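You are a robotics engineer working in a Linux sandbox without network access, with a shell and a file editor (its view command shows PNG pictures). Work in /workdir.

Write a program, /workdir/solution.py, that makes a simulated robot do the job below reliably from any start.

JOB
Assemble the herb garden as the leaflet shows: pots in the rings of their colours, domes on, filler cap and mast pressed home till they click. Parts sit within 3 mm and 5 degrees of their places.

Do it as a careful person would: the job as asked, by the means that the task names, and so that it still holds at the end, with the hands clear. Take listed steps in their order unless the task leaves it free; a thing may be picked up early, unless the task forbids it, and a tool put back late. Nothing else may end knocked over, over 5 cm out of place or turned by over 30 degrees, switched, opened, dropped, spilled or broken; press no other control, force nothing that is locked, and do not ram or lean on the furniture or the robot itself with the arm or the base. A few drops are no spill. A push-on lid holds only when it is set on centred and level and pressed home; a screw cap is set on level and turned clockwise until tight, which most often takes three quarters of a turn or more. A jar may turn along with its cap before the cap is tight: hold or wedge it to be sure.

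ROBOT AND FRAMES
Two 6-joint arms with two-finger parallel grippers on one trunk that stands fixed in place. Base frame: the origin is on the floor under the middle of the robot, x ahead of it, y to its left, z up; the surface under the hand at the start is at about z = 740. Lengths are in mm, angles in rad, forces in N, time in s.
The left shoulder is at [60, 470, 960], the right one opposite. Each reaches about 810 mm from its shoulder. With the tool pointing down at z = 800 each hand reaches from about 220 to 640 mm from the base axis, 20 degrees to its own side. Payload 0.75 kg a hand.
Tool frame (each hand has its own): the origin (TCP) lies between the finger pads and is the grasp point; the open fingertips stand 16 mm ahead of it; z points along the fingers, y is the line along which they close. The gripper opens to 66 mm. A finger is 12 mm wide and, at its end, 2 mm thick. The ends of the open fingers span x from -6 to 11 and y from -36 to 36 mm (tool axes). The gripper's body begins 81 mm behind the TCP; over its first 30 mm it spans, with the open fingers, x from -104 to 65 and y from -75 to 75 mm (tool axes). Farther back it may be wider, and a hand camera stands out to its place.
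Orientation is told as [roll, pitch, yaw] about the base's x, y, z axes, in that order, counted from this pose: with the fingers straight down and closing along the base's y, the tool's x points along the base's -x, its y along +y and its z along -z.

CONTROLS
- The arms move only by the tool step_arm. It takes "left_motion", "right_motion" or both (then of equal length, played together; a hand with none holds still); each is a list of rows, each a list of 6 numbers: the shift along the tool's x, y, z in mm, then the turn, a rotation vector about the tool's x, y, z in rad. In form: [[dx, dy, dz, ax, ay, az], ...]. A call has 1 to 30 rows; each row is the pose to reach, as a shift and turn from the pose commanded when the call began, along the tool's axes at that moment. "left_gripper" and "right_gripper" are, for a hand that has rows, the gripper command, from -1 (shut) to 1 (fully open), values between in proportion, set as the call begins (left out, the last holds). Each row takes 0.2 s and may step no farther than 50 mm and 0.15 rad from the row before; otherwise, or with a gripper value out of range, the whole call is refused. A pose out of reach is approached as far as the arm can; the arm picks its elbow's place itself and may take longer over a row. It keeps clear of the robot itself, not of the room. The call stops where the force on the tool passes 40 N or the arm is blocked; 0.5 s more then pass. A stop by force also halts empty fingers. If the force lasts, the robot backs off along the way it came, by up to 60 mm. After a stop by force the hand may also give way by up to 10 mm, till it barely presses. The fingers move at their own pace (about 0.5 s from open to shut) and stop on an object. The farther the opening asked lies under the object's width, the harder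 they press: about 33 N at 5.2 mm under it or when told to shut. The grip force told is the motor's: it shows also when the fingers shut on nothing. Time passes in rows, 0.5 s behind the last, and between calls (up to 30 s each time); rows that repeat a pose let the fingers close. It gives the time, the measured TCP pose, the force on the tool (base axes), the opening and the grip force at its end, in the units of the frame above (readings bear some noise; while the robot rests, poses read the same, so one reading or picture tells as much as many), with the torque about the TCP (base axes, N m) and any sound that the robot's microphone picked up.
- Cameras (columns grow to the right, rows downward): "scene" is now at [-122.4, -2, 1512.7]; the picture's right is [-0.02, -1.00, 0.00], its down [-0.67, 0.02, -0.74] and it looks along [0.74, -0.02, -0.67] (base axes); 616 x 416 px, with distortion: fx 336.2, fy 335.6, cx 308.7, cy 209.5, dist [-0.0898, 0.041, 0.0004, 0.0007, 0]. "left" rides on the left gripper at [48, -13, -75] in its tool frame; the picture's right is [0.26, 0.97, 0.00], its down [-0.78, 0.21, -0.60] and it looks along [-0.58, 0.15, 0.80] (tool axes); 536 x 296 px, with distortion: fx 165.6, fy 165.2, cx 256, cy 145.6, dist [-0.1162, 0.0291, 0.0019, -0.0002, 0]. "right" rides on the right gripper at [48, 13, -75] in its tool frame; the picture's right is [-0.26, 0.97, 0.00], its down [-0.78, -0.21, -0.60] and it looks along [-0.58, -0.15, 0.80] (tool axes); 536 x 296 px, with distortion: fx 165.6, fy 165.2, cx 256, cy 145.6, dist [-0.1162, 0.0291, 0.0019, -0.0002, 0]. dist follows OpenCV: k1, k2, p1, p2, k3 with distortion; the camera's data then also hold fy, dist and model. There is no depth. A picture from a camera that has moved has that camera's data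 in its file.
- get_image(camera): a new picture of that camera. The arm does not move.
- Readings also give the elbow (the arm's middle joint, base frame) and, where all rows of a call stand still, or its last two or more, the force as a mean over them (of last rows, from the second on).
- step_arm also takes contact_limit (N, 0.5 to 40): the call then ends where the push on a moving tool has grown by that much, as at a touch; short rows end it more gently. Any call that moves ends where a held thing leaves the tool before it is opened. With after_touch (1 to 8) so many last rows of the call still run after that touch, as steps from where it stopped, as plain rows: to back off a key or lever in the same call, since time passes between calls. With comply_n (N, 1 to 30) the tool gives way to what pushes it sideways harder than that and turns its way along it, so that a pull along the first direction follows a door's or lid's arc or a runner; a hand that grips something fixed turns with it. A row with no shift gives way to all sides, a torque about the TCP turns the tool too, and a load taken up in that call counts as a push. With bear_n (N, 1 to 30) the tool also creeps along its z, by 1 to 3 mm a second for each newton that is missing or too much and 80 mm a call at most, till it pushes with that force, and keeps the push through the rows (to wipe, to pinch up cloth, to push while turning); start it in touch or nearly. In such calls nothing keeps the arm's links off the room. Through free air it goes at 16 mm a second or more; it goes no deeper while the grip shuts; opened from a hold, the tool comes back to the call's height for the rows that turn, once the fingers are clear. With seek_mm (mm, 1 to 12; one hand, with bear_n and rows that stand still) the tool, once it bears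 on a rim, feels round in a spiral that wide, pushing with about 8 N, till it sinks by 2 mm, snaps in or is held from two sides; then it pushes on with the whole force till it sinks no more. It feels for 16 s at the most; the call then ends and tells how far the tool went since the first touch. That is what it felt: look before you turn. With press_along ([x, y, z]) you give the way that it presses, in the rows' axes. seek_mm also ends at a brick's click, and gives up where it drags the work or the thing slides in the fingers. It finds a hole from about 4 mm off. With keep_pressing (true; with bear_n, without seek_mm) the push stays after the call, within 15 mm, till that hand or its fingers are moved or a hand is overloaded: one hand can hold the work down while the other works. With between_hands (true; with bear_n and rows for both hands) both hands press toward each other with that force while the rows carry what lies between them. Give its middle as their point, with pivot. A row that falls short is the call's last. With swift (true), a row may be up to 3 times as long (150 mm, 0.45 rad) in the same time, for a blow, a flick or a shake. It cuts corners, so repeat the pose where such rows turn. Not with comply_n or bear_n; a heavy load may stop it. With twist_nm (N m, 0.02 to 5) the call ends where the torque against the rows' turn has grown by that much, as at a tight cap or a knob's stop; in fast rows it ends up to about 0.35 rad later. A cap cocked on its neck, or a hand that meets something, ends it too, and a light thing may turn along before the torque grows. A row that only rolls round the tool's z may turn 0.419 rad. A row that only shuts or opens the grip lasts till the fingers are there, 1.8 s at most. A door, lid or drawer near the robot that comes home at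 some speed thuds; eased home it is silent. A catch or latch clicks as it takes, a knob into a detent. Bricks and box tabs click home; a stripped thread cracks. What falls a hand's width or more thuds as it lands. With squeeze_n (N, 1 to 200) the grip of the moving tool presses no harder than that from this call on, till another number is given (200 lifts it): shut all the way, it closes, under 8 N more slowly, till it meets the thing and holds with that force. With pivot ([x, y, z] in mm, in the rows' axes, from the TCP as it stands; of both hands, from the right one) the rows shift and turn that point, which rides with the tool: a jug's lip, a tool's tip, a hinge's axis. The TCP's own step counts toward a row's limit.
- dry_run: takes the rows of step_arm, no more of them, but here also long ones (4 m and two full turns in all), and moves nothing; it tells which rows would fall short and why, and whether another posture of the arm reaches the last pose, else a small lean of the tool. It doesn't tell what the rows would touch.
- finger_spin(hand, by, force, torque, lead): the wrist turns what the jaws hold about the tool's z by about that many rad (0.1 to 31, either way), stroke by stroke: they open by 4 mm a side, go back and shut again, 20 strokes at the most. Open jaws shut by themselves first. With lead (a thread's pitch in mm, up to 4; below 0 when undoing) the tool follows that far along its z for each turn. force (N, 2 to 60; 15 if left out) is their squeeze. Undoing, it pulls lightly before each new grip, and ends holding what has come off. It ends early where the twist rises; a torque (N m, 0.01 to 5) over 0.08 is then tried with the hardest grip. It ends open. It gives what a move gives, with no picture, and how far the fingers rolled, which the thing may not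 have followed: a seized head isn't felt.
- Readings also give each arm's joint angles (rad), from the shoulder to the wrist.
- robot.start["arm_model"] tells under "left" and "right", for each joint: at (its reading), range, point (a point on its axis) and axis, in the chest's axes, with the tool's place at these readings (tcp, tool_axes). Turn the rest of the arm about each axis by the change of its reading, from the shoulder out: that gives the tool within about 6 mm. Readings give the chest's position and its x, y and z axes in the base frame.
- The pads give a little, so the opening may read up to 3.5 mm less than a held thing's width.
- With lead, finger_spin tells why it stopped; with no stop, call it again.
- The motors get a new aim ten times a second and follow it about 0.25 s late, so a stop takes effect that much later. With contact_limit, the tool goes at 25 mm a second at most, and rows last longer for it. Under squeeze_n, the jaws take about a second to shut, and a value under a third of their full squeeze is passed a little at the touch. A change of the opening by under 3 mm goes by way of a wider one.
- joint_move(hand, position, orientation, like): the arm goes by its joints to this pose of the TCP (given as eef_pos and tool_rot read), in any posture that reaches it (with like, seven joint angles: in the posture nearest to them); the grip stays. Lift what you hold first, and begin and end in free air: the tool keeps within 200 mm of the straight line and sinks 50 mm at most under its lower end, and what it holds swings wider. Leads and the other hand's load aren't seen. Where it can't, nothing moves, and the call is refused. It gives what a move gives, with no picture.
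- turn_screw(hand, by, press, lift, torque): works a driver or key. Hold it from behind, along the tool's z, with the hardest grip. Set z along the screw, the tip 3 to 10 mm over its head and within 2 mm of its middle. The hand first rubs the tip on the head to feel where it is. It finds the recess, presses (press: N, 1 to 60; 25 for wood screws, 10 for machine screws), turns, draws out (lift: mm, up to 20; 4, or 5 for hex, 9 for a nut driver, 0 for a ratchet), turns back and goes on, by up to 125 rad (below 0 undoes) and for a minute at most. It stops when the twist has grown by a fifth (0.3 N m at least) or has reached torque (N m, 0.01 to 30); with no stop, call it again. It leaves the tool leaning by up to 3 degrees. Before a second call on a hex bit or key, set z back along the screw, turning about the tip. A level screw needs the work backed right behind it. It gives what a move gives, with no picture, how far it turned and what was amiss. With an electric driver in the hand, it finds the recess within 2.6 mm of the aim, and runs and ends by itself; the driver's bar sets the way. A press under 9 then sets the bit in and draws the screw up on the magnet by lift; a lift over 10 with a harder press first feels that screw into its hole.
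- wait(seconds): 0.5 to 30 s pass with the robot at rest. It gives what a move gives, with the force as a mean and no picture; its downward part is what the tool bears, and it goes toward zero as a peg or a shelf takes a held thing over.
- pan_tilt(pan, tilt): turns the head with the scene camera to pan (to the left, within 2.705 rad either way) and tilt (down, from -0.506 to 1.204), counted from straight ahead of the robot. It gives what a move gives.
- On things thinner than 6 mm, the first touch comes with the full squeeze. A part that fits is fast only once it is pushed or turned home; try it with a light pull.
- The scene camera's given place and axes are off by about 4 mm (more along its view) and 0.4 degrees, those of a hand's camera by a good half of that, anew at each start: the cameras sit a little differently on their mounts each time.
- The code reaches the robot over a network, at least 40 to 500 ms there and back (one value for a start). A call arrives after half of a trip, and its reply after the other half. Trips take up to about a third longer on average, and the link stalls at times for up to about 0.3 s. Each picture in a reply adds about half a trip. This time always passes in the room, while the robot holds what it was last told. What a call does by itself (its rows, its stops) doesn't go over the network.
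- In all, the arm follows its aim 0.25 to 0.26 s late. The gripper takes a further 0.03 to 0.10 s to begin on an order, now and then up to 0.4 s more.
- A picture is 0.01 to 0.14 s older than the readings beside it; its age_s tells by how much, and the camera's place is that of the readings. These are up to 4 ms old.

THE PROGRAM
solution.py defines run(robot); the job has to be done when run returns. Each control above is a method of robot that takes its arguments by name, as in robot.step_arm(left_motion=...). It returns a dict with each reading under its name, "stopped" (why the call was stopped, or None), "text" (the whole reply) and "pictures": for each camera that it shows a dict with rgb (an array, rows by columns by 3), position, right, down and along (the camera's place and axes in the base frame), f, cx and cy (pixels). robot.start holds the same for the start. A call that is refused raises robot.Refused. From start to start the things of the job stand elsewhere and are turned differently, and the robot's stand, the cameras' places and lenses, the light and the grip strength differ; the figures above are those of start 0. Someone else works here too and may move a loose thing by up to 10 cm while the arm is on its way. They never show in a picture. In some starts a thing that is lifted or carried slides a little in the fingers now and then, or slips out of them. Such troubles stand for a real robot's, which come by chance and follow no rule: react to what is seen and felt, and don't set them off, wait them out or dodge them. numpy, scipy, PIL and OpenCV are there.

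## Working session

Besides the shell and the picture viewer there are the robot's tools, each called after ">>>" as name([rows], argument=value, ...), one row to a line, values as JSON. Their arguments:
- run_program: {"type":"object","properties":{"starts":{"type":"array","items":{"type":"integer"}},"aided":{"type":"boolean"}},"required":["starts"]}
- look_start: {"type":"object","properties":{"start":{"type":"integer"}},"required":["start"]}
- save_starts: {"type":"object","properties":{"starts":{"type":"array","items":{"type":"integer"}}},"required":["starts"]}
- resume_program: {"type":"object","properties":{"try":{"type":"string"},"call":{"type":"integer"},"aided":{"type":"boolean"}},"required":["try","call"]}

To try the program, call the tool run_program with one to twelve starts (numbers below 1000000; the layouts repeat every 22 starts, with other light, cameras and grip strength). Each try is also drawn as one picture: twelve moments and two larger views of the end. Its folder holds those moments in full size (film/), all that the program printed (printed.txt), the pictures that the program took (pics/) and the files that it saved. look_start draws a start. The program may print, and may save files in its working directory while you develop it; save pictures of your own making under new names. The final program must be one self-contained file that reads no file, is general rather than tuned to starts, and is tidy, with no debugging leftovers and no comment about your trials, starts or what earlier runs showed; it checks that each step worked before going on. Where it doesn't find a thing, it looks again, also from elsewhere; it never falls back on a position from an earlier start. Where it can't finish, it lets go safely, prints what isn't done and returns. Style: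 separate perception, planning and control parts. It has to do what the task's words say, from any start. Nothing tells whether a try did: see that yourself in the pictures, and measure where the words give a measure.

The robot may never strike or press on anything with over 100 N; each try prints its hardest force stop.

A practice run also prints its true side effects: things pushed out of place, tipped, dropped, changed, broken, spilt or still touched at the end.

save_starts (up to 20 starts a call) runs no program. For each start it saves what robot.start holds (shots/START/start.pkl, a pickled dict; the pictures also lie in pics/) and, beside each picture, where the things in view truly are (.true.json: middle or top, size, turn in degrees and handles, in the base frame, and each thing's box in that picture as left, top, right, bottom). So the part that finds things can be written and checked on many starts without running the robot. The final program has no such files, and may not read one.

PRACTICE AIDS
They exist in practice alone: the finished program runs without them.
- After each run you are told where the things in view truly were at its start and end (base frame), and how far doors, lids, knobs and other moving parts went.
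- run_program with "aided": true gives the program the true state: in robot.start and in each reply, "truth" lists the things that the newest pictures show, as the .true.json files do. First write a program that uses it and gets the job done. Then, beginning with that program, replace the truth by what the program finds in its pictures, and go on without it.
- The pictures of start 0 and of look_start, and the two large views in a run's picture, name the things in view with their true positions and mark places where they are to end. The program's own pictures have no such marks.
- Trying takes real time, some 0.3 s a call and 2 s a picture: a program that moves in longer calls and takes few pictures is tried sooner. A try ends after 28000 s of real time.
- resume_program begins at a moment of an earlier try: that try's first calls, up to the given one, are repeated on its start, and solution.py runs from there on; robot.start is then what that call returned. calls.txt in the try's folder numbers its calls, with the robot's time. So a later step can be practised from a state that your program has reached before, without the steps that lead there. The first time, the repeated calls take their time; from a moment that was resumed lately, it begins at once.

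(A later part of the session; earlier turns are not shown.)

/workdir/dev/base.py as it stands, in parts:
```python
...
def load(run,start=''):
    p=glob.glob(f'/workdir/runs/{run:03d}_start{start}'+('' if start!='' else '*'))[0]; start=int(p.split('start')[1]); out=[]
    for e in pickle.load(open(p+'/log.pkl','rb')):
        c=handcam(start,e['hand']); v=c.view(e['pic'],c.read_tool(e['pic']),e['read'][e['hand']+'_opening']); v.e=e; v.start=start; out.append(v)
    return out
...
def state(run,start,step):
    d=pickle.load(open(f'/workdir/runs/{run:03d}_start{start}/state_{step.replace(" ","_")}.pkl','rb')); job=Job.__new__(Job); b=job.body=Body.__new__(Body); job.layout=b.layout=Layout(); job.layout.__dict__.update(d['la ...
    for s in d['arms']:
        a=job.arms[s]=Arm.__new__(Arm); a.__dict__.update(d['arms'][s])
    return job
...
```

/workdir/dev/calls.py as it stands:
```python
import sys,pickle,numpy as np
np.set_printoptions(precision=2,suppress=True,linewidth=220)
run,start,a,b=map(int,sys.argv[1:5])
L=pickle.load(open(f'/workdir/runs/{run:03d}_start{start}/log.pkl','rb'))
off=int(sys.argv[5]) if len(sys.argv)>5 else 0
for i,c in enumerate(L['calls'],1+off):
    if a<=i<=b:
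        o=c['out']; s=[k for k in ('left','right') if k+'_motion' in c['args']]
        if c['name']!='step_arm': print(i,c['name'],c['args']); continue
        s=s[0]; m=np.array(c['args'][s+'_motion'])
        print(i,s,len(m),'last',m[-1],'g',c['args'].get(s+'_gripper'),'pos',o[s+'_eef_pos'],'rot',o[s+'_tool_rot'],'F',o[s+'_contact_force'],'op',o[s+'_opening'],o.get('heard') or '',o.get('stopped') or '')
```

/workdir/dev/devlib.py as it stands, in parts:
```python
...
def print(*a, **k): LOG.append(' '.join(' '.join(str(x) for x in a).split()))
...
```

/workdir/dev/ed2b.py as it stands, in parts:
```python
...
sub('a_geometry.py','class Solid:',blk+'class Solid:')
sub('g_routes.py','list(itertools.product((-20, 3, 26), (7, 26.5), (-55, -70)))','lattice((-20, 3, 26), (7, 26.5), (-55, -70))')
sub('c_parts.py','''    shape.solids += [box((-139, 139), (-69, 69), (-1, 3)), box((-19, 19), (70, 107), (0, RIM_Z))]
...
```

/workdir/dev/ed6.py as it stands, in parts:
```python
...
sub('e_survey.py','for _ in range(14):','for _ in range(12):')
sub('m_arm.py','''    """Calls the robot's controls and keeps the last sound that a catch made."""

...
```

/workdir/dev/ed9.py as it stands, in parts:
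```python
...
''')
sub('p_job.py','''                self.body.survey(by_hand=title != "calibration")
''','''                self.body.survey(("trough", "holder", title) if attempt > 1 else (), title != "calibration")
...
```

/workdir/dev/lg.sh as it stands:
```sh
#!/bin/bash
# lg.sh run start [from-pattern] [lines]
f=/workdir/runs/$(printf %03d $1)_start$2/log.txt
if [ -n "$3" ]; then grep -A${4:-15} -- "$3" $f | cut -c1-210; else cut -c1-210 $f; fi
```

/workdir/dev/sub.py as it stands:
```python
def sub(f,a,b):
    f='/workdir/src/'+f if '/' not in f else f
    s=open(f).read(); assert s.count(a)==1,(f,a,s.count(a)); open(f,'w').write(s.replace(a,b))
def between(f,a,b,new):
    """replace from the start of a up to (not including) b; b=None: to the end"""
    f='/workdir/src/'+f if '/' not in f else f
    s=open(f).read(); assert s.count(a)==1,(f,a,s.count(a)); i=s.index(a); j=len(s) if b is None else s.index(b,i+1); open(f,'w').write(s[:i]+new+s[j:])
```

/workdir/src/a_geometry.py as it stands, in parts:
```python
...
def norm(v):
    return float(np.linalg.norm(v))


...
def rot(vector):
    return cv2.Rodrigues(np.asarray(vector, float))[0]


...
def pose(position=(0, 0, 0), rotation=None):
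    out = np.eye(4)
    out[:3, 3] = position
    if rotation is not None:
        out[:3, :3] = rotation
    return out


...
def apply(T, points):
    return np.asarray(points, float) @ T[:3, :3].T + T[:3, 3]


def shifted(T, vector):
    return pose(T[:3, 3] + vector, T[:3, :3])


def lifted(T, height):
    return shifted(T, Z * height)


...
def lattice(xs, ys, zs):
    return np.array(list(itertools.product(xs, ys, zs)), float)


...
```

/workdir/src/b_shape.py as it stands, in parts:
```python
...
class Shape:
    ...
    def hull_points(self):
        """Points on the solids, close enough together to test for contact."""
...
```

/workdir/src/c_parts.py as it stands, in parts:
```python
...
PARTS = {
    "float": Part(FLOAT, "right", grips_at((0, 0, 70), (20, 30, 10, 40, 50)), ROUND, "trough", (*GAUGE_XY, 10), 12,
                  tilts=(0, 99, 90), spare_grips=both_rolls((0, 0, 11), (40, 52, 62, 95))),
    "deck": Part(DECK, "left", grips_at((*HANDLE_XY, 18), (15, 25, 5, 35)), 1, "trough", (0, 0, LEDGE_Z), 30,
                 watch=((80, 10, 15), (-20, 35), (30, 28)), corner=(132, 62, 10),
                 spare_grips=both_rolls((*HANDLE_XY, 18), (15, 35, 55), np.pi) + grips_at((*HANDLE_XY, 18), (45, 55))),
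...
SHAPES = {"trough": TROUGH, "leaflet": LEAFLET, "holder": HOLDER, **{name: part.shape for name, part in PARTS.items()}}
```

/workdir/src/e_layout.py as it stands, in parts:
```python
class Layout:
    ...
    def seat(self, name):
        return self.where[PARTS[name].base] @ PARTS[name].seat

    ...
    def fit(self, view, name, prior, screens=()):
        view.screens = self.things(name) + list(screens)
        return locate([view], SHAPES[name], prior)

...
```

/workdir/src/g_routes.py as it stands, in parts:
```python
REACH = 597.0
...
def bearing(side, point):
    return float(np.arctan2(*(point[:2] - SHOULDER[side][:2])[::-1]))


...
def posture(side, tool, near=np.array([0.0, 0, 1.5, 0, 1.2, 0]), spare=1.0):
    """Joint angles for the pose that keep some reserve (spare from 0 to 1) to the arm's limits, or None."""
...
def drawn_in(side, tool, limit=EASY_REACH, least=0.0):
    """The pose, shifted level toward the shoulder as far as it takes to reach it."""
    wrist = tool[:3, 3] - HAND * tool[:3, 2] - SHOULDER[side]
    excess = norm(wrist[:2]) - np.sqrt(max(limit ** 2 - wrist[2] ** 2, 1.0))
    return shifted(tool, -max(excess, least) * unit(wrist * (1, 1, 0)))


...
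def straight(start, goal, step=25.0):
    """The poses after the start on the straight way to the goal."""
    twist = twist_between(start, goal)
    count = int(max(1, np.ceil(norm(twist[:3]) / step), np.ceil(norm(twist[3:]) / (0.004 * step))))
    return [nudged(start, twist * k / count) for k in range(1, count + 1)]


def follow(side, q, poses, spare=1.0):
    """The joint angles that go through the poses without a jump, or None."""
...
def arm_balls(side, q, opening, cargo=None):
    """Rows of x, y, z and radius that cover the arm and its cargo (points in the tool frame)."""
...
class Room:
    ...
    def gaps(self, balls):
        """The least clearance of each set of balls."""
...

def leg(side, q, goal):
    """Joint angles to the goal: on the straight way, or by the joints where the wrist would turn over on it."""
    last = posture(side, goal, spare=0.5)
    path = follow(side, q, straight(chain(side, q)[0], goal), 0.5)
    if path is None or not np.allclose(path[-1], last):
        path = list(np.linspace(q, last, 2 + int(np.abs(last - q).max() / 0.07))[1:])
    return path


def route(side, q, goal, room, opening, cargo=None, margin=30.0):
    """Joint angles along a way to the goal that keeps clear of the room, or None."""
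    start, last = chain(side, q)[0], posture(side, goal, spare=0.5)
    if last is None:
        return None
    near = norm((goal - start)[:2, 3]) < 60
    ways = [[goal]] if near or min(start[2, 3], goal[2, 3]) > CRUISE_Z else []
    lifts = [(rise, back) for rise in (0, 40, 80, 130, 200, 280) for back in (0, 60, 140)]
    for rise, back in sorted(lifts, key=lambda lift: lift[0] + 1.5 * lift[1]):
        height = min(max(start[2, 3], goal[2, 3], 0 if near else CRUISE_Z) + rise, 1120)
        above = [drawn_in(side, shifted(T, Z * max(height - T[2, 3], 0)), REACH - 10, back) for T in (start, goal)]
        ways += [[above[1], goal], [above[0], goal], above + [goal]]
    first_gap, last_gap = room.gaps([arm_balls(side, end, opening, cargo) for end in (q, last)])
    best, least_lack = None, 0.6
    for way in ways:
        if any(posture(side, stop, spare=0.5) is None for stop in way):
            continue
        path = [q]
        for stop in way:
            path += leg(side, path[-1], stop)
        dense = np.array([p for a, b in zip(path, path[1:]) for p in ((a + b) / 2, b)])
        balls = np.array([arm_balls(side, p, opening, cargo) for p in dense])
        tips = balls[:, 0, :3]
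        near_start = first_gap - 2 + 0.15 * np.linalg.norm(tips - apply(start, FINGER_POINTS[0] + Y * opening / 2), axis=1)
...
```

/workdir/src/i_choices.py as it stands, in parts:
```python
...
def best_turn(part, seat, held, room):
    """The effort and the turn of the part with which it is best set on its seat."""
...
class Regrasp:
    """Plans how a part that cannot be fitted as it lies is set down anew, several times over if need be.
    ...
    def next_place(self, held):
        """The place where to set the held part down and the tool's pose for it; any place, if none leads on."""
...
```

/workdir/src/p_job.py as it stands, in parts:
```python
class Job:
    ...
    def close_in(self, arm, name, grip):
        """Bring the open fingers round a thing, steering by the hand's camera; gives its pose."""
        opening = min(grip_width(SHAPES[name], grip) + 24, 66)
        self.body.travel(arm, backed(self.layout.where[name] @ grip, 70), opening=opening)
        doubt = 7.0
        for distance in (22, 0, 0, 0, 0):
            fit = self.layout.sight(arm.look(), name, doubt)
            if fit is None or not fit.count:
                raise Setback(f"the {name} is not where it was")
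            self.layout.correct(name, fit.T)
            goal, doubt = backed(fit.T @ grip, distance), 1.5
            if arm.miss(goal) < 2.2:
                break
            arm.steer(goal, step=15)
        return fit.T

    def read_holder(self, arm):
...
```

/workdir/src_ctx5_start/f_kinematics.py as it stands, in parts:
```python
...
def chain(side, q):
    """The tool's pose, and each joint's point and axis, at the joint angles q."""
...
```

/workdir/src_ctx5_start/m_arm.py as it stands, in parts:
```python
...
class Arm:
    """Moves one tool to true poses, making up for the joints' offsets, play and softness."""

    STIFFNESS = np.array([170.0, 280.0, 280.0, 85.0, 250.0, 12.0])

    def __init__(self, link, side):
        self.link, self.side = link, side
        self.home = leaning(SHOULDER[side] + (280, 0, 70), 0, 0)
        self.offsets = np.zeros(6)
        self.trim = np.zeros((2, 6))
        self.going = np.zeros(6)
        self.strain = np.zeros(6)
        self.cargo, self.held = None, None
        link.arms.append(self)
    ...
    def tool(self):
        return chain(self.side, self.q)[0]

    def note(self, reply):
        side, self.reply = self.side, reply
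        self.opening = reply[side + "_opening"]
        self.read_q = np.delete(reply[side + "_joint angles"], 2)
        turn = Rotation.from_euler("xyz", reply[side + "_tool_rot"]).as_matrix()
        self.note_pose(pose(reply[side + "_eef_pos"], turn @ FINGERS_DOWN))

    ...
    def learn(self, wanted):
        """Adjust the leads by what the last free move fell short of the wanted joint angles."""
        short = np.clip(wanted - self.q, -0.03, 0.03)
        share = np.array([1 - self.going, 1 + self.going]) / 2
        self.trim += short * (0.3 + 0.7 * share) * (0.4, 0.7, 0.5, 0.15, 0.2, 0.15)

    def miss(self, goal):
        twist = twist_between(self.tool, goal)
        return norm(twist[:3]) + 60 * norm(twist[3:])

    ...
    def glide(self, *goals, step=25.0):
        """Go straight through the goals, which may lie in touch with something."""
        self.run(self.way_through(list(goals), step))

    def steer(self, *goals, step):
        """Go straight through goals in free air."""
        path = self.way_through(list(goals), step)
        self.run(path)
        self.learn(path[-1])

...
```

```bash
cd /workdir; dev/lg.sh 27 304 "== cap4" 200 | grep -v "stops so far" | grep -v " off \[" | cut -c1-170 | head -70
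```

```text
== cap4: call 420, t=874
v168 search ['trough', 'holder'] missing []
cap, attempt 5: the deck is not where it was
SETBACK trough 0.52/121 | deck 0.40/41
v173 holds cap opening 34.9 tilt 0.5 slip [ 0.15 0.09 -0.11] 0.1 cap 0.87/60
== cap5: call 437, t=926
v174 search ['trough', 'holder'] missing []
cap, attempt 6: the cap does not go in
SETBACK
v205 holds cap opening 34.9 tilt 0.7 slip [-0.18 -0.01 0.27] 0.1 cap 0.94/70
v206 holds cap opening 34.9 tilt 0.7 slip [-0.14 0.06 0.2 ] 0.1 cap 0.85/62
put down [('cap', '(504 -96 740) tilt 0')] lean 54
== green pot: call 520, t=1090
v210 close_in green pot [-0.03 -0.83 0.33 -0.24 -0.1 -0.16] lean 31 green pot 0.75/149 | green pot 0.80/150 | green pot 0.77/144
v211 holds green pot opening 53.5 tilt 0.6 slip [-0.12 -0.37 -0.4 ] 0.2 green pot 0.71/114 | green pot 0.71/114
[533 step_arm] ['heard: thud']
DROPPED green pot from [ 365.43 -263.39 962.41] [([216.0, -184.0, 765.0], 80)]
green pot, attempt 1: test drop
SETBACK
== green pot1: call 540, t=1118
v213 search ['trough', 'holder', 'green pot'] missing ['green pot']
v214 search ['green pot'] missing ['green pot']
v215 search ['green pot'] missing ['green pot']
v216 search ['green pot'] missing []
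v217 search ['green pot'] missing ['green pot']
inspected green pot [ 211.3 -182.76 765.61] (176 -194 759) tilt 80 TRUE [([216.0, -184.0, 765.0], 80)]
v220 close_in green pot [ 0.86 0.33 0.71 0.16 -0.05 0.25] lean 15 green pot 0.72/148 | green pot 0.54/98 | green pot 0.55/79
v221 holds green pot opening 53.3 tilt 79.2 slip [-0.36 -0.13 -1.46] 0.6 green pot 0.47/51 | green pot 0.51/57
v222 holds green pot opening 53.3 tilt 79.0 slip [-0.01 0.01 -0.32] 0.2 green pot 0.49/52 | green pot 0.51/56
green pot, attempt 2: no clear way for the right arm
SETBACK
v223 holds green pot opening 53.3 tilt 77.3 slip [-0.44 0.04 -0.32] 1.2 green pot 0.51/55 | green pot 0.53/61
v224 holds green pot opening 53.3 tilt 77.9 slip [ 0.42 -0.12 -0.2 ] 0.9 green pot 0.74/74 | green pot 0.75/76
While backing off: no clear way for the right arm
== green pot2: call 566, t=1252
v225 search ['trough', 'holder'] missing []
green pot, attempt 3: no clear way for the right arm
SETBACK
v226 holds green pot opening 53.3 tilt 77.7 slip [ 0.08 -0.13 -0.24] 0.4 green pot 0.95/99
v227 holds green pot opening 53.3 tilt 78.0 slip [-0.05 -0. 0.2 ] 0.2 green pot 0.95/98
While backing off: no clear way for the right arm
== green pot3: call 574, t=1291
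v228 search ['trough', 'holder'] missing []
green pot, attempt 4: no clear way for the right arm
SETBACK
v229 holds green pot opening 53.3 tilt 78.2 slip [ 0.04 0.02 -0.14] 0.2 green pot 0.96/101
v230 holds green pot opening 53.3 tilt 78.1 slip [-0.04 -0.01 -0. ] 0.1 green pot 0.95/101
While backing off: no clear way for the right arm
== green pot4: call 581, t=1328
v231 search ['trough', 'holder'] missing []
green pot, attempt 5: no clear way for the right arm
SETBACK
v232 holds green pot opening 53.3 tilt 78.4 slip [ 0.04 0.06 -0.1 ] 0.2 green pot 0.97/103
v233 holds green pot opening 53.3 tilt 78.5 slip [-0.01 -0.03 0.15] 0.1 green pot 0.98/104
While backing off: no clear way for the right arm
== green pot5: call 588, t=1366
v234 search ['trough', 'holder'] missing []
green pot, attempt 6: no clear way for the right arm
SETBACK
v235 holds green pot opening 53.1 tilt 78.7 slip [0.03 0.04 0.01] 0.0 green pot 0.96/102
v236 holds green pot opening 53.1 tilt 78.9 slip [-0.01 -0.01 0.13] 0.1 green pot 0.97/103
While backing off: no clear way for the right arm
== yellow pot: call 595, t=1403
yellow pot, attempt 1: no clear way for the right arm
SETBACK
v238 holds green pot opening 53.6 tilt 79.0 slip [-0.01 -0.01 -0.01] 0.1 green pot 0.98/105
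v239 holds green pot opening 53.6 tilt 79.1 slip [-0.03 0. 0.11] 0.1 green pot 0.98/104
While backing off: no clear way for the right arm
== yellow pot1: call 602, t=1430
v240 search ['trough', 'yellow pot', 'holder'] missing []
```

```bash
cd /workdir/dev; cat > f1.py <<'E'
import pickle,glob,numpy as np,collections
R=collections.defaultdict(list)
for p in sorted(glob.glob('/workdir/runs/02[4-7]_start*/log.pkl')):
    try: L=pickle.load(open(p,'rb'))
    except Exception as e: print(p,e); continue
    C=L['calls']
    for i,c in enumerate(C):
        if c['name']!='step_arm': continue
        for s in ('left','right'):
            if c['args'].get(s+'_gripper')==-1.0 and i>1 and C[i-1]['name']=='get_image':
                F=np.array(C[i-2]['out'].get(s+'_contact_force',[0,0,0])); R[c['tag']].append((round(float(np.linalg.norm(F)),1),round(F[2],1),p.split('/')[3]))
for k,v in R.items():
    v.sort(reverse=True); print(k,len(v),'median',v[len(v)//2][0],v[:5])
E
python f1.py
```

```text
float 16 median 3.5 [(4.5, np.float64(1.3), '027_start312'), (4.3, np.float64(1.9), '027_start309'), (4.1, np.float64(1.7), '027_start304'), (4.0, np.float64(-3.9), '027_start307'), (3.9, np.float64(1.8), '027_start304')]
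cap 20 median 2.8 [(9.6, np.float64(8.3), '027_start312'), (6.9, np.float64(-2.5), '025_start1'), (6.4, np.float64(2.1), '027_start309'), (4.4, np.float64(1.7), '027_start306'), (4.2, np.float64(2.0), '027_start301')]
green pot 19 median 3.0 [(4.6, np.float64(0.2), '027_start312'), (4.4, np.float64(1.7), '027_start309'), (4.1, np.float64(1.8), '027_start305'), (4.1, np.float64(-4.1), '025_start11'), (3.6, np.float64(-2.4), '027_start307')]
green dome 14 median 3.2 [(5.7, np.float64(1.9), '027_start306'), (5.3, np.float64(1.7), '027_start308'), (4.8, np.float64(2.1), '025_start11'), (4.7, np.float64(-1.3), '025_start1'), (4.5, np.float64(1.9), '027_start309')]
purple pot 18 median 2.8 [(4.7, np.float64(-1.5), '027_start301'), (4.6, np.float64(-2.2), '027_start307'), (4.2, np.float64(1.4), '025_start11'), (4.0, np.float64(1.0), '027_start306'), (3.7, np.float64(-1.9), '027_start305')]
purple dome 13 median 5.5 [(7.5, np.float64(1.1), '027_start311'), (6.9, np.float64(2.1), '027_start302'), (6.3, np.float64(1.6), '027_start311'), (6.1, np.float64(1.0), '025_start10'), (6.0, np.float64(1.3), '025_start1')]
mast 15 median 5.1 [(8.1, np.float64(-1.4), '025_start10'), (6.8, np.float64(0.4), '025_start1'), (6.2, np.float64(-0.6), '025_start11'), (6.1, np.float64(1.0), '027_start312'), (6.1, np.float64(0.5), '027_start303')]
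lamp 10 median 5.2 [(8.3, np.float64(-2.3), '027_start310'), (7.9, np.float64(1.7), '025_start5'), (7.0, np.float64(5.0), '027_start301'), (5.8, np.float64(-1.4), '027_start307'), (5.4, np.float64(2.0), '025_start10')]
deck 14 median 2.2 [(4.3, np.float64(-3.0), '027_start303'), (3.7, np.float64(1.6), '027_start309'), (2.8, np.float64(2.0), '027_start301'), (2.7, np.float64(2.5), '027_start308'), (2.5, np.float64(2.3), '025_start11')]
yellow dome 11 median 5.2 [(7.2, np.float64(1.0), '027_start311'), (7.0, np.float64(2.3), '025_start10'), (6.0, np.float64(1.6), '027_start305'), (5.8, np.float64(1.3), '027_start306'), (5.3, np.float64(1.8), '027_start302')]
drawing 12 median 1.7 [(3.5, np.float64(1.8), '027_start304'), (2.5, np.float64(1.7), '027_start301'), (2.4, np.float64(0.6), '027_start302'), (2.4, np.float64(0.3), '027_start307'), (1.9, np.float64(1.4), '027_start312')]
yellow pot 10 median 3.4 [(5.9, np.float64(0.7), '027_start311'), (5.2, np.float64(1.2), '027_start306'), (4.6, np.float64(1.4), '027_start309'), (4.2, np.float64(0.7), '027_start302'), (3.6, np.float64(0.7), '027_start308')]
pressing home 2 median 5.1 [(5.8, np.float64(-0.8), '027_start307'), (5.1, np.float64(0.6), '027_start312')]
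```

```bash
cd /workdir/dev; cat > ed1.py <<'E'
from sub import *
sub('m_arm', '''        self.opening = reply[side + "_opening"]
''', '''        self.opening = reply[side + "_opening"]
        self.in_touch = norm(reply[side + "_contact_force"]) > self.TOUCH
''')
sub('m_arm', '''    STIFFNESS = np.array([170.0, 280.0, 280.0, 85.0, 250.0, 12.0])
''', '''    STIFFNESS = np.array([170.0, 280.0, 280.0, 85.0, 250.0, 12.0])
    TOUCH = 13.0
''')
sub('m_arm', '''        short = np.clip(wanted - self.q, -0.03, 0.03)
''', '''        if self.in_touch:
            return
        short = np.clip(wanted - self.q, -0.03, 0.03)
''')
sub('p_job', '''            if arm.miss(goal) < 2.2:
                break
            arm.steer(goal, step=15)
        return fit.T
''', '''            if arm.miss(goal) < 2.2 or arm.in_touch:
                break
            arm.steer(goal, step=15)
        if arm.in_touch:
            arm.glide(lifted(arm.tool, 2))
        return fit.T
''')
sub('g_routes', '''def route(side, q, goal, room, opening, cargo=None, margin=30.0):
    """Joint angles along a way''', '''def clear_way(side, q, goal, room, opening, cargo, margin=30.0):
    """Joint angles along a way''')
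open('../src/g_routes.py','a').write('''

def route(side, q, goal, room, opening, cargo=None):
    """A clear way to the goal, or None. An arm that is hemmed in first steps to where it has the most room."""
    path = clear_way(side, q, goal, room, opening, cargo)
    if path is not None:
        return path
    start = chain(side, q)[0]
    steps = [follow(side, q, straight(start, shifted(start, step), 10), 0.0)
             for step in lattice((-40, 0, 40), (-40, 0, 40), (20,))]
    gains = [(room.gaps([arm_balls(side, p, opening, cargo) for p in step]).mean(), step) for step in steps if step]
    gap, first = max(gains, key=lambda gain: gain[0], default=(0, None))
    rest = clear_way(side, first[-1], goal, room, opening, cargo) if gap > 0 else None
    return rest and first + rest
''')
E
cat sub.py; python ed1.py
cat > t9.py <<'E'
from base import *
import time
job=state(27,304,'green pot2'); arm=job.arms['right']; b=job.body
print(arm.tool[:3,3], arm.cargo)
cargo=apply(arm.held,SHAPES[arm.cargo].hull_points())
turn = rot(-Z * bearing(arm.side, arm.tool[:3, 3])); goal=pose(arm.home[:3, 3] + (90, 0, -40), turn @ arm.tool[:3, :3])
room=b.room(arm); print(room.gaps([arm_balls('right',arm.q,arm.opening,cargo)]))
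t=time.time(); print(clear_way('right',arm.q,goal,room,arm.opening,cargo)); print(time.time()-t)
p=route('right',arm.q,goal,room,arm.opening,cargo); print(time.time()-t)
print(p and room.gaps([arm_balls('right',q,arm.opening,cargo) for q in p]))
E
python t9.py
```

```text
def sub(f,a,b):
    f='/workdir/src/'+f if '/' not in f else f
    s=open(f).read(); assert s.count(a)==1,(f,a,s.count(a)); open(f,'w').write(s.replace(a,b))
def between(f,a,b,new):
    """replace from the start of a up to (not including) b; b=None: to the end"""
    f='/workdir/src/'+f if '/' not in f else f
    s=open(f).read(); assert s.count(a)==1,(f,a,s.count(a)); i=s.index(a); j=len(s) if b is None else s.index(b,i+1); open(f,'w').write(s[:i]+new+s[j:])
[ 430.31 -469.69  989.42] green pot
[50.]Traceback (most recent call last):
  File "/workdir/dev/ed1.py", line 2, in <module>
    sub('m_arm', '''        self.opening = reply[side + "_opening"]
    ~~~^^^^^^^^^^^^^^^^^^^^^^^^^^^^^^^^^^^^^^^^^^^^^^^^^^^^^^^^^^^^
    ''', '''        self.opening = reply[side + "_opening"]
    ^^^^^^^^^^^^^^^^^^^^^^^^^^^^^^^^^^^^^^^^^^^^^^^^^^^^^^^
            self.in_touch = norm(reply[side + "_contact_force"]) > self.TOUCH
            ^^^^^^^^^^^^^^^^^^^^^^^^^^^^^^^^^^^^^^^^^^^^^^^^^^^^^^^^^^^^^^^^^
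    ''')
    ^^^^
  File "/workdir/dev/sub.py", line 3, in sub
    s=open(f).read(); assert s.count(a)==1,(f,a,s.count(a)); open(f,'w').write(s.replace(a,b))
      ~~~~^^^
FileNotFoundError: [Errno 2] No such file or directory: '/workdir/src/m_arm'
Traceback (most recent call last):
  File "/workdir/dev/t9.py", line 8, in <module>
    t=time.time(); print(clear_way('right',arm.q,goal,room,arm.opening,cargo)); print(time.time()-t)
                         ^^^^^^^^^
NameError: name 'clear_way' is not defined
```

```bash
cd /workdir/dev; cat > t9.py <<'E'
from base import *
import time
job=state(27,304,'green pot2'); arm=job.arms['right']; b=job.body
print(arm.tool[:3,3], arm.cargo, arm.q)
cargo=apply(arm.held,SHAPES[arm.cargo].hull_points()); room=b.room(arm)
plan=Regrasp(PARTS[arm.cargo], job.layout.seat(arm.cargo), room)
print(best_turn(PARTS[arm.cargo], job.layout.seat(arm.cargo), arm.held, room)[0])
place,tool=plan.next_place(arm.held); print(place, tool)
if tool is not None:
    goal=lifted(tool,25); print(posture('right',goal,spare=0.5), room.gaps([arm_balls('right',posture('right',goal,spare=0.5),arm.opening,cargo)]))
    print(route('right',arm.q,goal,room,arm.opening,cargo) is None)
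    path=leg('right',arm.q,lifted(goal,100)); print(room.gaps([arm_balls('right',q,arm.opening,cargo) for q in path]))
    print(np.array(path))
print({n:T[:3,3] for n,T in job.layout.where.items()})
E
python t9.py; python calls.py 27 304 548 575
```

```text
[ 430.31 -469.69  989.42] green pot [-0.08  0.18  1.59  0.15  1.56  0.61]
inf
[[   0.     -1.      0.    375.26]
 [   1.      0.      0.   -372.48]
 [   0.      0.      1.    740.  ]
 [   0.      0.      0.      1.  ]] [[  -0.12   -0.97    0.23  373.69]
 [  -0.42    0.26    0.87 -377.66]
 [  -0.9     0.     -0.44  796.34]
 [   0.      0.      0.      1.  ]]
[-0.3   0.49  2.36 -1.74 -1.15  0.32] [25.]
True
[50. 50. 50. 50. 50. 50. 50. 50. 50. 50. 50. 50. 50. 50. 50. 50. 50. 50. 50. 50. 50. 50. 50.]
[[-0.08  0.14  1.65  0.16  1.49  0.52]
 [-0.07  0.1   1.71  0.18  1.42  0.44]
 [-0.08  0.07  1.77  0.2   1.35  0.34]
 [-0.08  0.03  1.83  0.23  1.28  0.25]
 [-0.08 -0.    1.88  0.27  1.22  0.14]
 [-0.09 -0.03  1.94  0.31  1.16  0.03]
 [-0.1  -0.06  1.99  0.36  1.1  -0.09]
 [-0.11 -0.08  2.04  0.41  1.05 -0.22]
 [-0.12 -0.1   2.09  0.48  1.01 -0.36]
 [-0.13 -0.12  2.13  0.55  0.97 -0.51]
 [-0.15 -0.13  2.17  0.63  0.94 -0.66]
 [-0.17 -0.13  2.21  0.71  0.92 -0.82]
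 [-0.18 -0.13  2.25  0.79  0.92 -0.99]
 [-0.2  -0.12  2.28  0.88  0.92 -1.16]
 [-0.22 -0.11  2.31  0.95  0.93 -1.33]
 [-0.23 -0.1   2.33  1.03  0.95 -1.49]
 [-0.25 -0.07  2.35  1.09  0.98 -1.65]
 [-0.26 -0.05  2.36  1.14  1.02 -1.81]
 [-0.28 -0.02  2.37  1.18  1.06 -1.95]
 [-0.28  0.02  2.38  1.22  1.1  -2.09]
 [-0.29  0.06  2.38  1.24  1.14 -2.21]
 [-0.29  0.09  2.37  1.25  1.19 -2.34]
 [-0.3   0.13  2.36  1.26  1.23 -2.45]]
{'trough': array([358.59,   4.98, 740.  ]), 'yellow pot': array([ 595.98, -224.8 ,  740.  ]), 'purple pot': array([ 442.43, -323.18,  740.  ]), 'lamp': array([726.75, 329.01, 740.  ]), 'leaflet': array([ 774.13, -115.44,  740.  ]), 'mast': array([ 696.68, -228.1 ,  748.  ]), 'green dome': array([ 434.58, -460.04,  740.  ]), 'yellow dome': array([ 517.58, -427.65,  740.  ]), 'purple dome': array([ 639.1 , -350.08,  740.  ]), 'float': array([387.13, -99.43, 750.  ]), 'deck': array([358.59,   4.98, 802.  ]), 'cap': array([503.61, -96.35, 740.  ]), 'holder': array([ 689.86, -227.22,  740.  ])}
548 right 9 last [-36.25 170.76  -1.54  -0.22   0.08  -0.7 ] g 1.0 pos [232.0, -283.3, 955.4] rot [-0.028, -0.232, 1.632] F [-2.4, -1.9, -1.0] op 65.6  
549 get_image {'camera': 'right'}
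550 right 18 last [ 179.55 -101.95 -116.47    0.21    0.23    1.61] g 1.0 pos [341.9, -475.8, 1028.7] rot [-0.038, -0.002, 0.014] F [-3.6, -0.7, -1.1] op 65.6  
551 right 22 last [104.91 308.58 176.28   0.02   0.23  -0.33] g 1.0 pos [241.2, -176.9, 842.2] rot [-0.026, 0.236, 0.323] F [-0.3, -0.4, 1.2] op 65.6  
552 get_image {'camera': 'right'}
553 right 5 last [-5.91  3.1  48.06  0.    0.   -0.03] g None pos [235.8, -177.1, 793.8] rot [-0.021, 0.241, 0.353] F [1.5, -0.1, 2.1] op 65.6  
554 get_image {'camera': 'right'}
555 right 3 last [-2.27  1.08 20.77 -0.   -0.   -0.01] g None pos [233.6, -177.4, 773.5] rot [-0.017, 0.239, 0.36] F [0.9, 0.1, 1.8] op 65.6  
556 get_image {'camera': 'right'}
557 right 3 last [0. 0. 0. 0. 0. 0.] g -1.0 pos [232.9, -177.5, 772.6] rot [-0.019, 0.241, 0.361] F [0.1, -1.3, 3.9] op 53.3  
558 right 6 last [  6.48   3.39 -59.92  -0.02  -0.03  -0.  ] g None pos [233.6, -177.0, 817.7] rot [-0.019, 0.238, 0.365] F [1.0, 0.7, -3.6] op 53.3  
559 get_image {'camera': 'right'}
560 get_image {'camera': 'right'}
561 wait {'seconds': 0.5}
562 wait {'seconds': 0.5}
563 get_image {'camera': 'right'}
564 right 8 last [ 11.7    1.37 -59.55  -0.01  -0.01  -0.  ] g None pos [234.8, -173.4, 877.9] rot [-0.017, 0.221, 0.367] F [0.2, 0.1, -3.7] op 53.3  
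565 get_image {'camera': 'right'}
566 right 17 last [ -53.46 -356.76 -111.84   -0.19    0.03    1.05] g None pos [431.7, -475.5, 986.5] rot [-0.023, 0.218, -0.702] F [-3.4, 0.1, -1.2] op 53.3  
567 pan_tilt {'pan': 0.0, 'tilt': 0.8}
568 get_image {'camera': 'scene'}
569 wait {'seconds': 0.5}
570 wait {'seconds': 0.5}
571 get_image {'camera': 'right'}
572 right 8 last [ 16.15  -2.97 -67.23  -0.02  -0.03   0.  ] g None pos [433.2, -476.6, 1042.5] rot [-0.024, 0.222, -0.707] F [0.1, 0.0, -3.1] op 53.3  
573 get_image {'camera': 'right'}
574 right 4 last [-12.77   0.93  71.36   0.03   0.03  -0.02] g None pos [431.3, -475.4, 986.8] rot [-0.026, 0.225, -0.7] F [-0.7, -0.2, 0.7] op 53.3  
575 get_image {'camera': 'scene'}
```

```bash
cd /workdir/dev; cat > ed1.py <<'E'
from sub import *
sub('m_arm.py', '''        self.opening = reply[side + "_opening"]
''', '''        self.opening = reply[side + "_opening"]
        self.in_touch = norm(reply[side + "_contact_force"]) > self.TOUCH
''')
sub('m_arm.py', '''    STIFFNESS = np.array([170.0, 280.0, 280.0, 85.0, 250.0, 12.0])
''', '''    STIFFNESS = np.array([170.0, 280.0, 280.0, 85.0, 250.0, 12.0])
    TOUCH = 13.0
''')
sub('m_arm.py', '''        short = np.clip(wanted - self.q, -0.03, 0.03)
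''', '''        if self.in_touch:
            return
        short = np.clip(wanted - self.q, -0.03, 0.03)
''')
sub('p_job.py', '''            if arm.miss(goal) < 2.2:
                break
            arm.steer(goal, step=15)
        return fit.T
''', '''            if arm.miss(goal) < 2.2 or arm.in_touch:
                break
            arm.steer(goal, step=15)
        if arm.in_touch:
            arm.glide(lifted(arm.tool, 2))
        return fit.T
''')
between('g_routes.py','def leg(','    if path is None or not np.allclose','''def leg(side, q, last):
    """Joint angles on to the last: on the straight way, or by the joints where the wrist would turn over on it."""
    path = follow(side, q, straight(chain(side, q)[0], chain(side, last)[0]), 0.5)
''')
sub('g_routes.py','ways = [[goal]] if near','ways = [[last]] if near')
between('g_routes.py','        above = [drawn_in(','    first_gap, last_gap','''        above = [posture(side, drawn_in(side, lifted(T, max(height - T[2, 3], 0)), REACH - 10, back), like, 0.5)
                 for T, like in ((start, q), (goal, last))]
        ways += [[above[1], last], [above[0], last], above + [last]]
''')
sub('g_routes.py','if any(posture(side, stop, spare=0.5) is None for stop in way):','if any(stop is None for stop in way):')
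E
python ed1.py; sed -i 's/^    path=leg.*//; s/^    print(np.array(path))//' t9.py; python t9.py
```

```text
[ 430.31 -469.69  989.42] green pot [-0.08  0.18  1.59  0.15  1.56  0.61]
inf
[[   0.     -1.      0.    375.26]
 [   1.      0.      0.   -372.48]
 [   0.      0.      1.    740.  ]
 [   0.      0.      0.      1.  ]] [[  -0.12   -0.97    0.23  373.69]
 [  -0.42    0.26    0.87 -377.66]
 [  -0.9     0.     -0.44  796.34]
 [   0.      0.      0.      1.  ]]
[-0.3   0.49  2.36 -1.74 -1.15  0.32] [25.]
False
{'trough': array([358.59,   4.98, 740.  ]), 'yellow pot': array([ 595.98, -224.8 ,  740.  ]), 'purple pot': array([ 442.43, -323.18,  740.  ]), 'lamp': array([726.75, 329.01, 740.  ]), 'leaflet': array([ 774.13, -115.44,  740.  ]), 'mast': array([ 696.68, -228.1 ,  748.  ]), 'green dome': array([ 434.58, -460.04,  740.  ]), 'yellow dome': array([ 517.58, -427.65,  740.  ]), 'purple dome': array([ 639.1 , -350.08,  740.  ]), 'float': array([387.13, -99.43, 750.  ]), 'deck': array([358.59,   4.98, 802.  ]), 'cap': array([503.61, -96.35, 740.  ]), 'holder': array([ 689.86, -227.22,  740.  ])}
```

```bash
cd /workdir; dev/lg.sh 27 303 "== float" 60 | grep -v "stops so far" | cut -c1-170 | head -64; grep -h "attempt\|backing" runs/02[4-7]*/log.txt | sed 's/attempt [0-9]//' | cut -c1-80 | sort | uniq -c | sort -rn | head -50
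```

```text
== float: call 27, t=76
v15 close_in float [ 0.22 0.27 -0.53 -0. -0.21 0. ] lean 20 float 0.94/136 | float 0.93/132 | float 0.94/133
v16 holds float opening 8.8 tilt 1.2 slip [-0.29 -0.58 -0.4 ] 1.0 float 0.98/122
v17 off [ 2.34 -0.47 32.34] rot [-0.33 0.49 -0.06] F [-0.1, 0.3, 2.3] trough 0.90/166 | float 0.82/95 TRUE [ 4. 0.5 32. ] tilt 1
v18 off [-0.55 0.99 20.2 ] rot [-0.14 0.17 0.14] F [1.8, 0.6, 1.2] trough 0.90/168 | float 0.76/84 | float 0.75/84 TRUE [ 1. 1.5 20. ] tilt 2
v19 off [-1.21 -0.93 13.64] rot [ 0.07 -0.12 0.02] F [-1.4, -1.6, 1.7] trough 0.89/168 | float 0.76/80 | float 0.75/78 TRUE [ 0. -1.5 13. ] tilt 2
v20 off [-2.3 -0.36 15.62] rot [ 0.03 -0.04 0.3 ] F [-0.6, -0.5, 1.5] trough 0.90/165 | float 0.71/79 | float 0.71/79 TRUE [-1. -0.5 15. ] tilt 2
v21 off [-2.12 -0.92 15.02] rot [0.03 0.1 0.13] F [2.1, 1.9, 1.3] trough 0.89/164 | float 0.74/80 | float 0.74/82 TRUE [-1. -0.5 15. ] tilt 2
v22 off [-1.88 0.58 15.86] rot [-0.19 -0. -0.02] F [-5.6, -3.7, 0.4] trough 0.90/170 | float 0.74/80 | float 0.75/82 TRUE [ 0. 0.5 16. ] tilt 2
v23 off [-2.08 0.85 16.03] rot [0. 0.12 0.26] F [-1.0, -0.8, 0.5] trough 0.88/165 | float 0.77/86 | float 0.78/87 TRUE [ 0. 0.5 16. ] tilt 2
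v24 off [-0.42 -1.04 12.65] rot [-0.23 0.39 0.05] F [3.6, 2.4, 0.8] trough 0.86/162 | float 0.84/80 TRUE [ 1. -0.5 12. ] tilt 2
v25 off [-2.64 2.25 11.8 ] rot [-0.01 -0.13 -0.16] F [0.0, -0.7, 10.2] trough 0.88/171 | float 0.84/88 TRUE [-1. 2.5 11. ] tilt 2
v26 off [-1.3 0.1 22.09] rot [-0.09 0.25 0.22] F [2.6, 2.4, 1.4] trough 0.89/163 | float 0.78/88 | float 0.78/88 TRUE [ 0. 0.5 21. ] tilt 2
v27 off [-0.28 0.72 16.56] rot [-0. -0.07 -0.11] F [2.6, 1.2, -0.1] trough 0.89/163 | float 0.79/83 | float 0.82/87 TRUE [ 1. 0.5 16. ] tilt 2
v28 off [-1.22 2.01 11.5 ] rot [-0.08 -0.47 -0.09] F [-2.3, -1.4, 5.7] trough 0.93/181 | float 0.75/72 | float 0.76/74 TRUE [ 0. 1.5 11. ] tilt 3
v29 off [-2.84 0.12 24.43] rot [ 0.14 -0.24 0.15] F [1.8, 2.3, 0.3] trough 0.90/157 | float 0.76/91 | float 0.74/89 TRUE [-1. -0.5 24. ] tilt 3
v30 off [-2.7 0.22 21.08] rot [ 0.1 -0.5 0.26] F [1.9, 1.4, 1.0] trough 0.90/162 | float 0.76/88 | float 0.77/90 TRUE [-1. -0.5 20. ] tilt 3
v31 off [-2.02 -0.3 18.37] rot [-0.17 -0.26 0.2 ] F [-0.1, 0.2, 1.5] trough 0.91/165 | float 0.75/85 | float 0.74/85 TRUE [-1. -0.5 18. ] tilt 3
v32 off [-0.09 -3.64 13.89] rot [-0.14 0.29 -0.01] F [-2.4, -0.4, 0.9] trough 0.93/171 | float 0.81/78 TRUE [ 1. -3.5 13. ] tilt 3
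v33 off [ 0.25 -2.35 15.26] rot [-0.17 0.17 -0.07] F [-0.9, -1.9, 1.0] trough 0.92/173 | float 0.77/74 | float 0.76/74 TRUE [ 2. -2.5 14. ] tilt 3
v34 off [-2.3 -0.83 16.51] rot [ 0.2 0.23 -0.12] F [-2.7, -2.9, 0.6] trough 0.91/167 | float 0.80/89 | float 0.80/90 TRUE [-1. -0.5 16. ] tilt 3
v35 off [-1.67 0.7 15.29] rot [-0.01 0.01 -0. ] F [-4.6, -2.7, -0.1] trough 0.91/168 | float 0.79/85 | float 0.78/85 TRUE [ 0. 0.5 15. ] tilt 3
v36 off [-2.48 2.96 17.26] rot [ 0.26 -0.28 0.19] F [0.1, 2.0, 1.8] trough 0.90/167 | float 0.81/90 TRUE [-1. 2.5 16. ] tilt 3
v37 off [ 0.58 -0.34 13.68] rot [-0.26 0.16 0.06] F [2.5, 1.1, 0.6] trough 0.93/172 | float 0.83/76 TRUE [ 2. -0.5 13. ] tilt 3
v38 off [-2.99 2.82 11.54] rot [ 0.51 -0.39 -0.13] F [-0.7, -0.6, 10.9] trough 0.92/173 | float 0.78/81 | float 0.76/83 TRUE [-1. 2.5 11. ] tilt 2
v39 off [ 0.49 -1.09 20.52] rot [ 0.02 0.13 -0.07] F [1.4, 0.7, 0.7] trough 0.89/163 | float 0.74/83 | float 0.75/84 TRUE [ 2. -1.5 21. ] tilt 1
v40 off [-0.27 0.33 21.18] rot [-0.17 -0.1 -0.05] F [0.8, 0.2, 0.7] trough 0.89/163 | float 0.79/88 | float 0.78/86 TRUE [ 1. 0.5 21. ] tilt 2
v41 off [ 0.42 -0.26 16.37] rot [-0.13 -0.29 0.14] F [1.6, 1.3, 1.2] trough 0.92/169 | float 0.81/82 TRUE [ 2. -0.5 16. ] tilt 2
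v42 off [-2.17 2.01 9.99] rot [-0.17 -0.45 -0.38] F [-4.4, -3.1, 7.7] trough 0.92/173 | float 0.78/71 | float 0.77/70 TRUE [-1. 1.5 10. ] tilt 1
v43 off [-2.47 1.53 23.71] rot [-0.85 0.07 0.06] F [-0.4, 0.3, 1.7] trough 0.93/161 | float 0.81/95 TRUE [-1. 0.5 24. ] tilt 1
v44 off [-3.89 0.84 19.27] rot [0.05 0.15 0.02] F [0.6, 0.1, 1.8] trough 0.94/163 | float 0.78/90 | float 0.80/92 TRUE [-2. -0.5 19. ] tilt 2
v45 off [-2.58 -0.15 15.25] rot [ 0.15 0.15 -0.14] F [0.0, -1.1, 0.8] trough 0.92/162 | float 0.80/86 TRUE [-1. -1.5 15. ] tilt 2
v46 off [-1.69 -0.66 14.77] rot [-0.15 0.16 0. ] F [0.6, 0.6, 1.0] trough 0.93/167 | float 0.81/82 TRUE [ 0. -1.5 14. ] tilt 2
v47 off [-0.58 -0.76 13.35] rot [-0.02 0.1 0.19] F [2.3, 1.3, 1.0] trough 0.93/171 | float 0.77/69 | float 0.78/71 TRUE [ 1. -1.5 13. ] tilt 2
v48 off [-0.73 1.23 15.88] rot [-0.18 -0.06 0.14] F [-3.4, -2.5, 0.7] trough 0.92/162 | float 0.81/81 TRUE [ 1. 0.5 15. ] tilt 2
v49 off [-2.48 4.17 12.32] rot [-1.3 -0.23 -0.43] F [1.3, -0.3, 11.3] trough 0.93/169 | float 0.80/79 TRUE [-2. 3.5 12. ] tilt 2
v50 off [-3.45 1.78 21.95] rot [-0.02 -0.23 0.18] F [2.3, 0.9, 1.1] trough 0.97/160 | float 0.81/93 TRUE [-2. 0.5 21. ] tilt 2
v51 off [-3.38 1.62 19.36] rot [ 0.24 -0.38 -0.2 ] F [0.9, 2.0, 0.4] trough 0.95/161 | float 0.82/91 TRUE [-2. 0.5 19. ] tilt 3
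v52 off [-2.6 -0.63 18.08] rot [ 0.07 0.02 -0.05] F [1.1, 0.5, 1.3] trough 0.95/163 | float 0.77/83 | float 0.79/85 TRUE [-1. -1.5 18. ] tilt 2
v53 off [-1.86 -1.23 16.59] rot [-0.09 0.1 -0.14] F [2.6, 1.6, 1.0] trough 0.95/163 | float 0.74/76 | float 0.76/78 TRUE [ 0. -2.5 16. ] tilt 2
v54 off [-2.75 -1.84 16.49] rot [0.03 0.23 0.14] F [-0.4, 0.1, 0.7] trough 0.95/165 | float 0.81/84 TRUE [-1. -2.5 16. ] tilt 2
v55 off [-1.9 0.06 15.9 ] rot [ 0.05 -0.23 -0.04] F [2.2, 1.3, 1.1] trough 0.95/164 | float 0.77/75 | float 0.76/75 TRUE [ 0. -1.5 16. ] tilt 3
v56 off [-2.56 1.75 10.97] rot [ 0.37 -0.12 -0.07] F [-5.0, -2.5, 8.1] trough 0.93/164 | float 0.79/68 | float 0.81/68 TRUE [-1. 0.5 11. ] tilt 2
v57 off [-1.43 0.61 24.05] rot [-0.14 0.27 0.03] F [-1.2, -1.1, 1.6] trough 0.97/163 | float 0.76/87 | float 0.76/88 TRUE [ 0. -0.5 24. ] tilt 1
v58 off [-1.81 -0.42 18.57] rot [-0.18 -0.12 -0.09] F [0.6, -0.1, 0.6] trough 0.96/164 | float 0.83/86 TRUE [ 0. -1.5 18. ] tilt 2
v59 off [-1.53 0.4 17.47] rot [-0.13 -0.33 -0.01] F [-2.8, -1.4, 0.2] trough 0.96/163 | float 0.82/80 TRUE [ 0. -0.5 17. ] tilt 2
v60 off [-2.18 -1.34 16.65] rot [ 0.05 0.12 -0.09] F [1.3, 0.7, 1.1] trough 0.97/163 | float 0.77/75 | float 0.79/77 TRUE [ 0. -2.5 16. ] tilt 2
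v61 off [ 0.5 -3.34 12.83] rot [-0.25 0.33 -0.12] F [-1.0, 0.9, 3.8] trough 0.93/164 | float 0.83/62 TRUE [ 2. -4.5 12. ] tilt 2
v62 off [-1.16 0.51 18.21] rot [-0.01 -0.48 0.09] F [1.3, 1.4, 2.0] trough 0.97/164 | float 0.81/78 TRUE [ 1. -0.5 18. ] tilt 2
v63 off [-1.53 -1.19 17.95] rot [-0.04 -0.02 0.13] F [-0.8, -0.8, 1.0] trough 0.98/165 | float 0.76/76 | float 0.77/76 TRUE [ 0. -2.5 17. ] tilt 2
v64 off [-0.2 -0.38 16.04] rot [-0.18 -0.24 -0.05] F [-1.0, 0.0, 0.2] trough 0.96/165 | float 0.77/66 | float 0.74/64 TRUE [ 2. -1.5 15. ] tilt 2
v65 off [-0.88 0.3 3.97] rot [ 0.09 -0.48 0.07] F [0.0, -0.3, 1.2] trough 0.86/159 | float 0.75/41 | float 0.74/43 TRUE [ 1. -0.5 4. ] tilt 2
float, attempt 1: the float does not go in
SETBACK
v66 holds float opening 8.8 tilt 0.8 slip [ 0.23 -0.07 -0.46] 0.2 float 0.78/82 | float 0.77/81
== float1: call 147, t=214
v67 search ['trough', 'holder'] missing []
v68 off [ 0.58 1.05 37.6 ] rot [-0.09 -0.4 0.34] F [1.5, -0.3, 2.4] trough 0.98/171 | float 0.79/99 | float 0.79/99 TRUE [ 2. -0.5 37. ] tilt 2
v69 off [-1.94 -0.63 22.95] rot [-0.05 0.13 0.21] F [1.1, 0.8, 1.4] trough 0.98/161 | float 0.77/85 | float 0.78/86 TRUE [ 0. -1.5 22. ] tilt 2
v70 off [-0.9 -0.05 16.21] rot [-0.2 -0.03 -0.21] F [1.0, 0.9, 2.1] trough 0.97/167 | float 0.82/74 TRUE [ 1. -1.5 16. ] tilt 2
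v71 off [-0.79 0.57 0.87] rot [ 0.19 -0.22 0.06] F [0.8, 1.3, 2.2] trough 0.85/160 | float 0.82/36 TRUE [ 1. -0.5 0. ] tilt 2
v72 seated [-0.6 0.28 0.63 -0.14 -0.21 0. ] trough 0.93/248 | float 0.81/71
== drawing: call 160, t=242
v76 close_in trough [-0.15 -0.01 -0.09 0.03 -0.06 0.09] lean 15 trough 0.94/128 | trough 0.89/98 | trough 0.76/69
     25 mast, : no way to hold the mast
     23 While backing off: no clear way for the right arm
      6 yellow pot, : no clear way for the right arm
      6 purple pot, : no clear way for the right arm
      6 mast, : test drop
      6 mast, : no clear way for the right arm
      5 purple pot, : no way to hold the purple pot
      5 green pot, : no clear way for the right arm
      5 float, : the float is not found
      5 float, : no way to hold the float
      5 deck, : the deck is not found
      5 cap, : test drop
      4 purple dome, : the purple dome is not found
      4 mast, : stopped in row 1 (right hand): the force on the tool passed its limit at
      4 green pot, : test drop
      4 green dome, : the green dome is not where it was
      4 float, : test drop
      4 cap, : the cap is not found
      3 purple pot, : test drop
      3 purple dome, : test drop
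      3 lamp, : test drop
      3 green dome, : the green dome is not found
      3 green dome, : no way to hold the green dome
      3 cap, : the cap does not go in
      2 green pot, : the green pot is not where it was
      2 green dome, : test drop
      1 purple dome, : the purple dome is not where it was
      1 purple dome, : no way to hold the purple dome
      1 mast, : stopped in row 2 (right hand): the force on the tool passed its limit at
      1 lamp, : the lamp is not where it was
      1 float, : the float does not go in
      1 deck, : test drop
      1 cap, : the deck is not where it was
      1 cap, : the cap is not where it was
      1 cap, : the cap does not click
```

```bash
cd /workdir/dev; cat summ.py | head -40; for r in 23 24 25 27; do echo run $r; python summ.py $r 2>&1 | cut -c1-220; done
```

```text
import glob,re,sys,numpy as np
for f in sorted(glob.glob('/workdir/runs/%03d_*/log.txt'%int(sys.argv[1]))):
    L=open(f).read().split('\n'); step=None; cnt={}
    for l in L:
        m=re.match('== (.*):',l)
        if m: step=m[1]
        if re.match(r'v\d+ off',l): cnt[step]=cnt.get(step,0)+1
    d=eval([l for l in L if l.startswith('{')][-1]) if any(l.startswith('{') for l in L) else {}
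    w=[(np.linalg.norm(np.array(re.search(r'\[(.*)\]',v)[1].split(),float)),k,v[-1]) for k,v in d.items() if v]
    print(f.split('/')[3],' '.join('%s:%d'%(''.join(x[0] for x in k.split()) if ' ' in k else k,v) for k,v in cnt.items()),'| worst %.1f %s'%max(w)[:2] if w else '','tilt',max(x[2] for x in w) if w else '')
run 23
023_start2   tilt 
023_start4   tilt 
023_start7   tilt 
023_start9   tilt 
run 24
024_start1   tilt 
024_start10   tilt 
024_start11   tilt 
024_start5   tilt 
run 25
025_start1   tilt 
025_start10   tilt 
025_start11   tilt 
025_start5   tilt 
run 27
027_start301 float1:5 deck:5 cap1:4 gp:11 yp:5 pp:4 gd:13 yd:6 pd:7 mast:7 lamp1:14 | worst 2.7 green dome tilt 2
027_start302 float:8 deck:6 cap:6 gp:6 yp:4 pp:7 gd:4 yd:7 pd:7 | worst 2.5 green dome tilt 0
027_start303 float:49 float1:4 | worst 1.5 float tilt 0
027_start304 float1:5 deck:5 cap1:28 cap2:26 cap3:23 cap4:3 cap5:30 | worst 1.1 float tilt 0
027_start305 deck:10 cap:8 gp:9 yp:5 pp:4 gd:10 yd:13 pd:5 | worst 3.0 green pot tilt 0
027_start306 float:5 deck:11 cap:5 gp:12 yp:4 pp:8 gd:4 yd:8 pd:8 mast:10 lamp1:18 | worst 1.8 green pot tilt 2
027_start307 float:5 deck:20 gp:4 yp:7 pp:10 yd:5 mast:11 lamp1:25 | worst 2.3 yellow pot tilt 2
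027_start308 float:5 deck:5 cap:5 gp:5 yp:11 pp:4 yd:5 pd:6 | worst 2.6 yellow pot tilt 0
027_start309 float:5 deck:7 cap:6 gp:4 yp:7 gd:4 yd:4 | worst 2.1 green pot tilt 0
027_start310 deck:7 cap:5 gp:4 yp:4 pp:6 gd:16 yd:5 pd:9 mast:18 lamp1:7 | worst 1.4 purple dome tilt 2
027_start311 float:4 deck:14 cap1:6 gp:4 yp:5 pp:4 gd:10 yd:7 pd:8 | worst 2.4 green dome tilt 0
027_start312 float:5 deck:8 cap1:7 gp:11 yp:5 pp:5 gd:8 yd:5 pd:5 mast:17 lamp:8 | worst 2.0 green pot tilt 2
```

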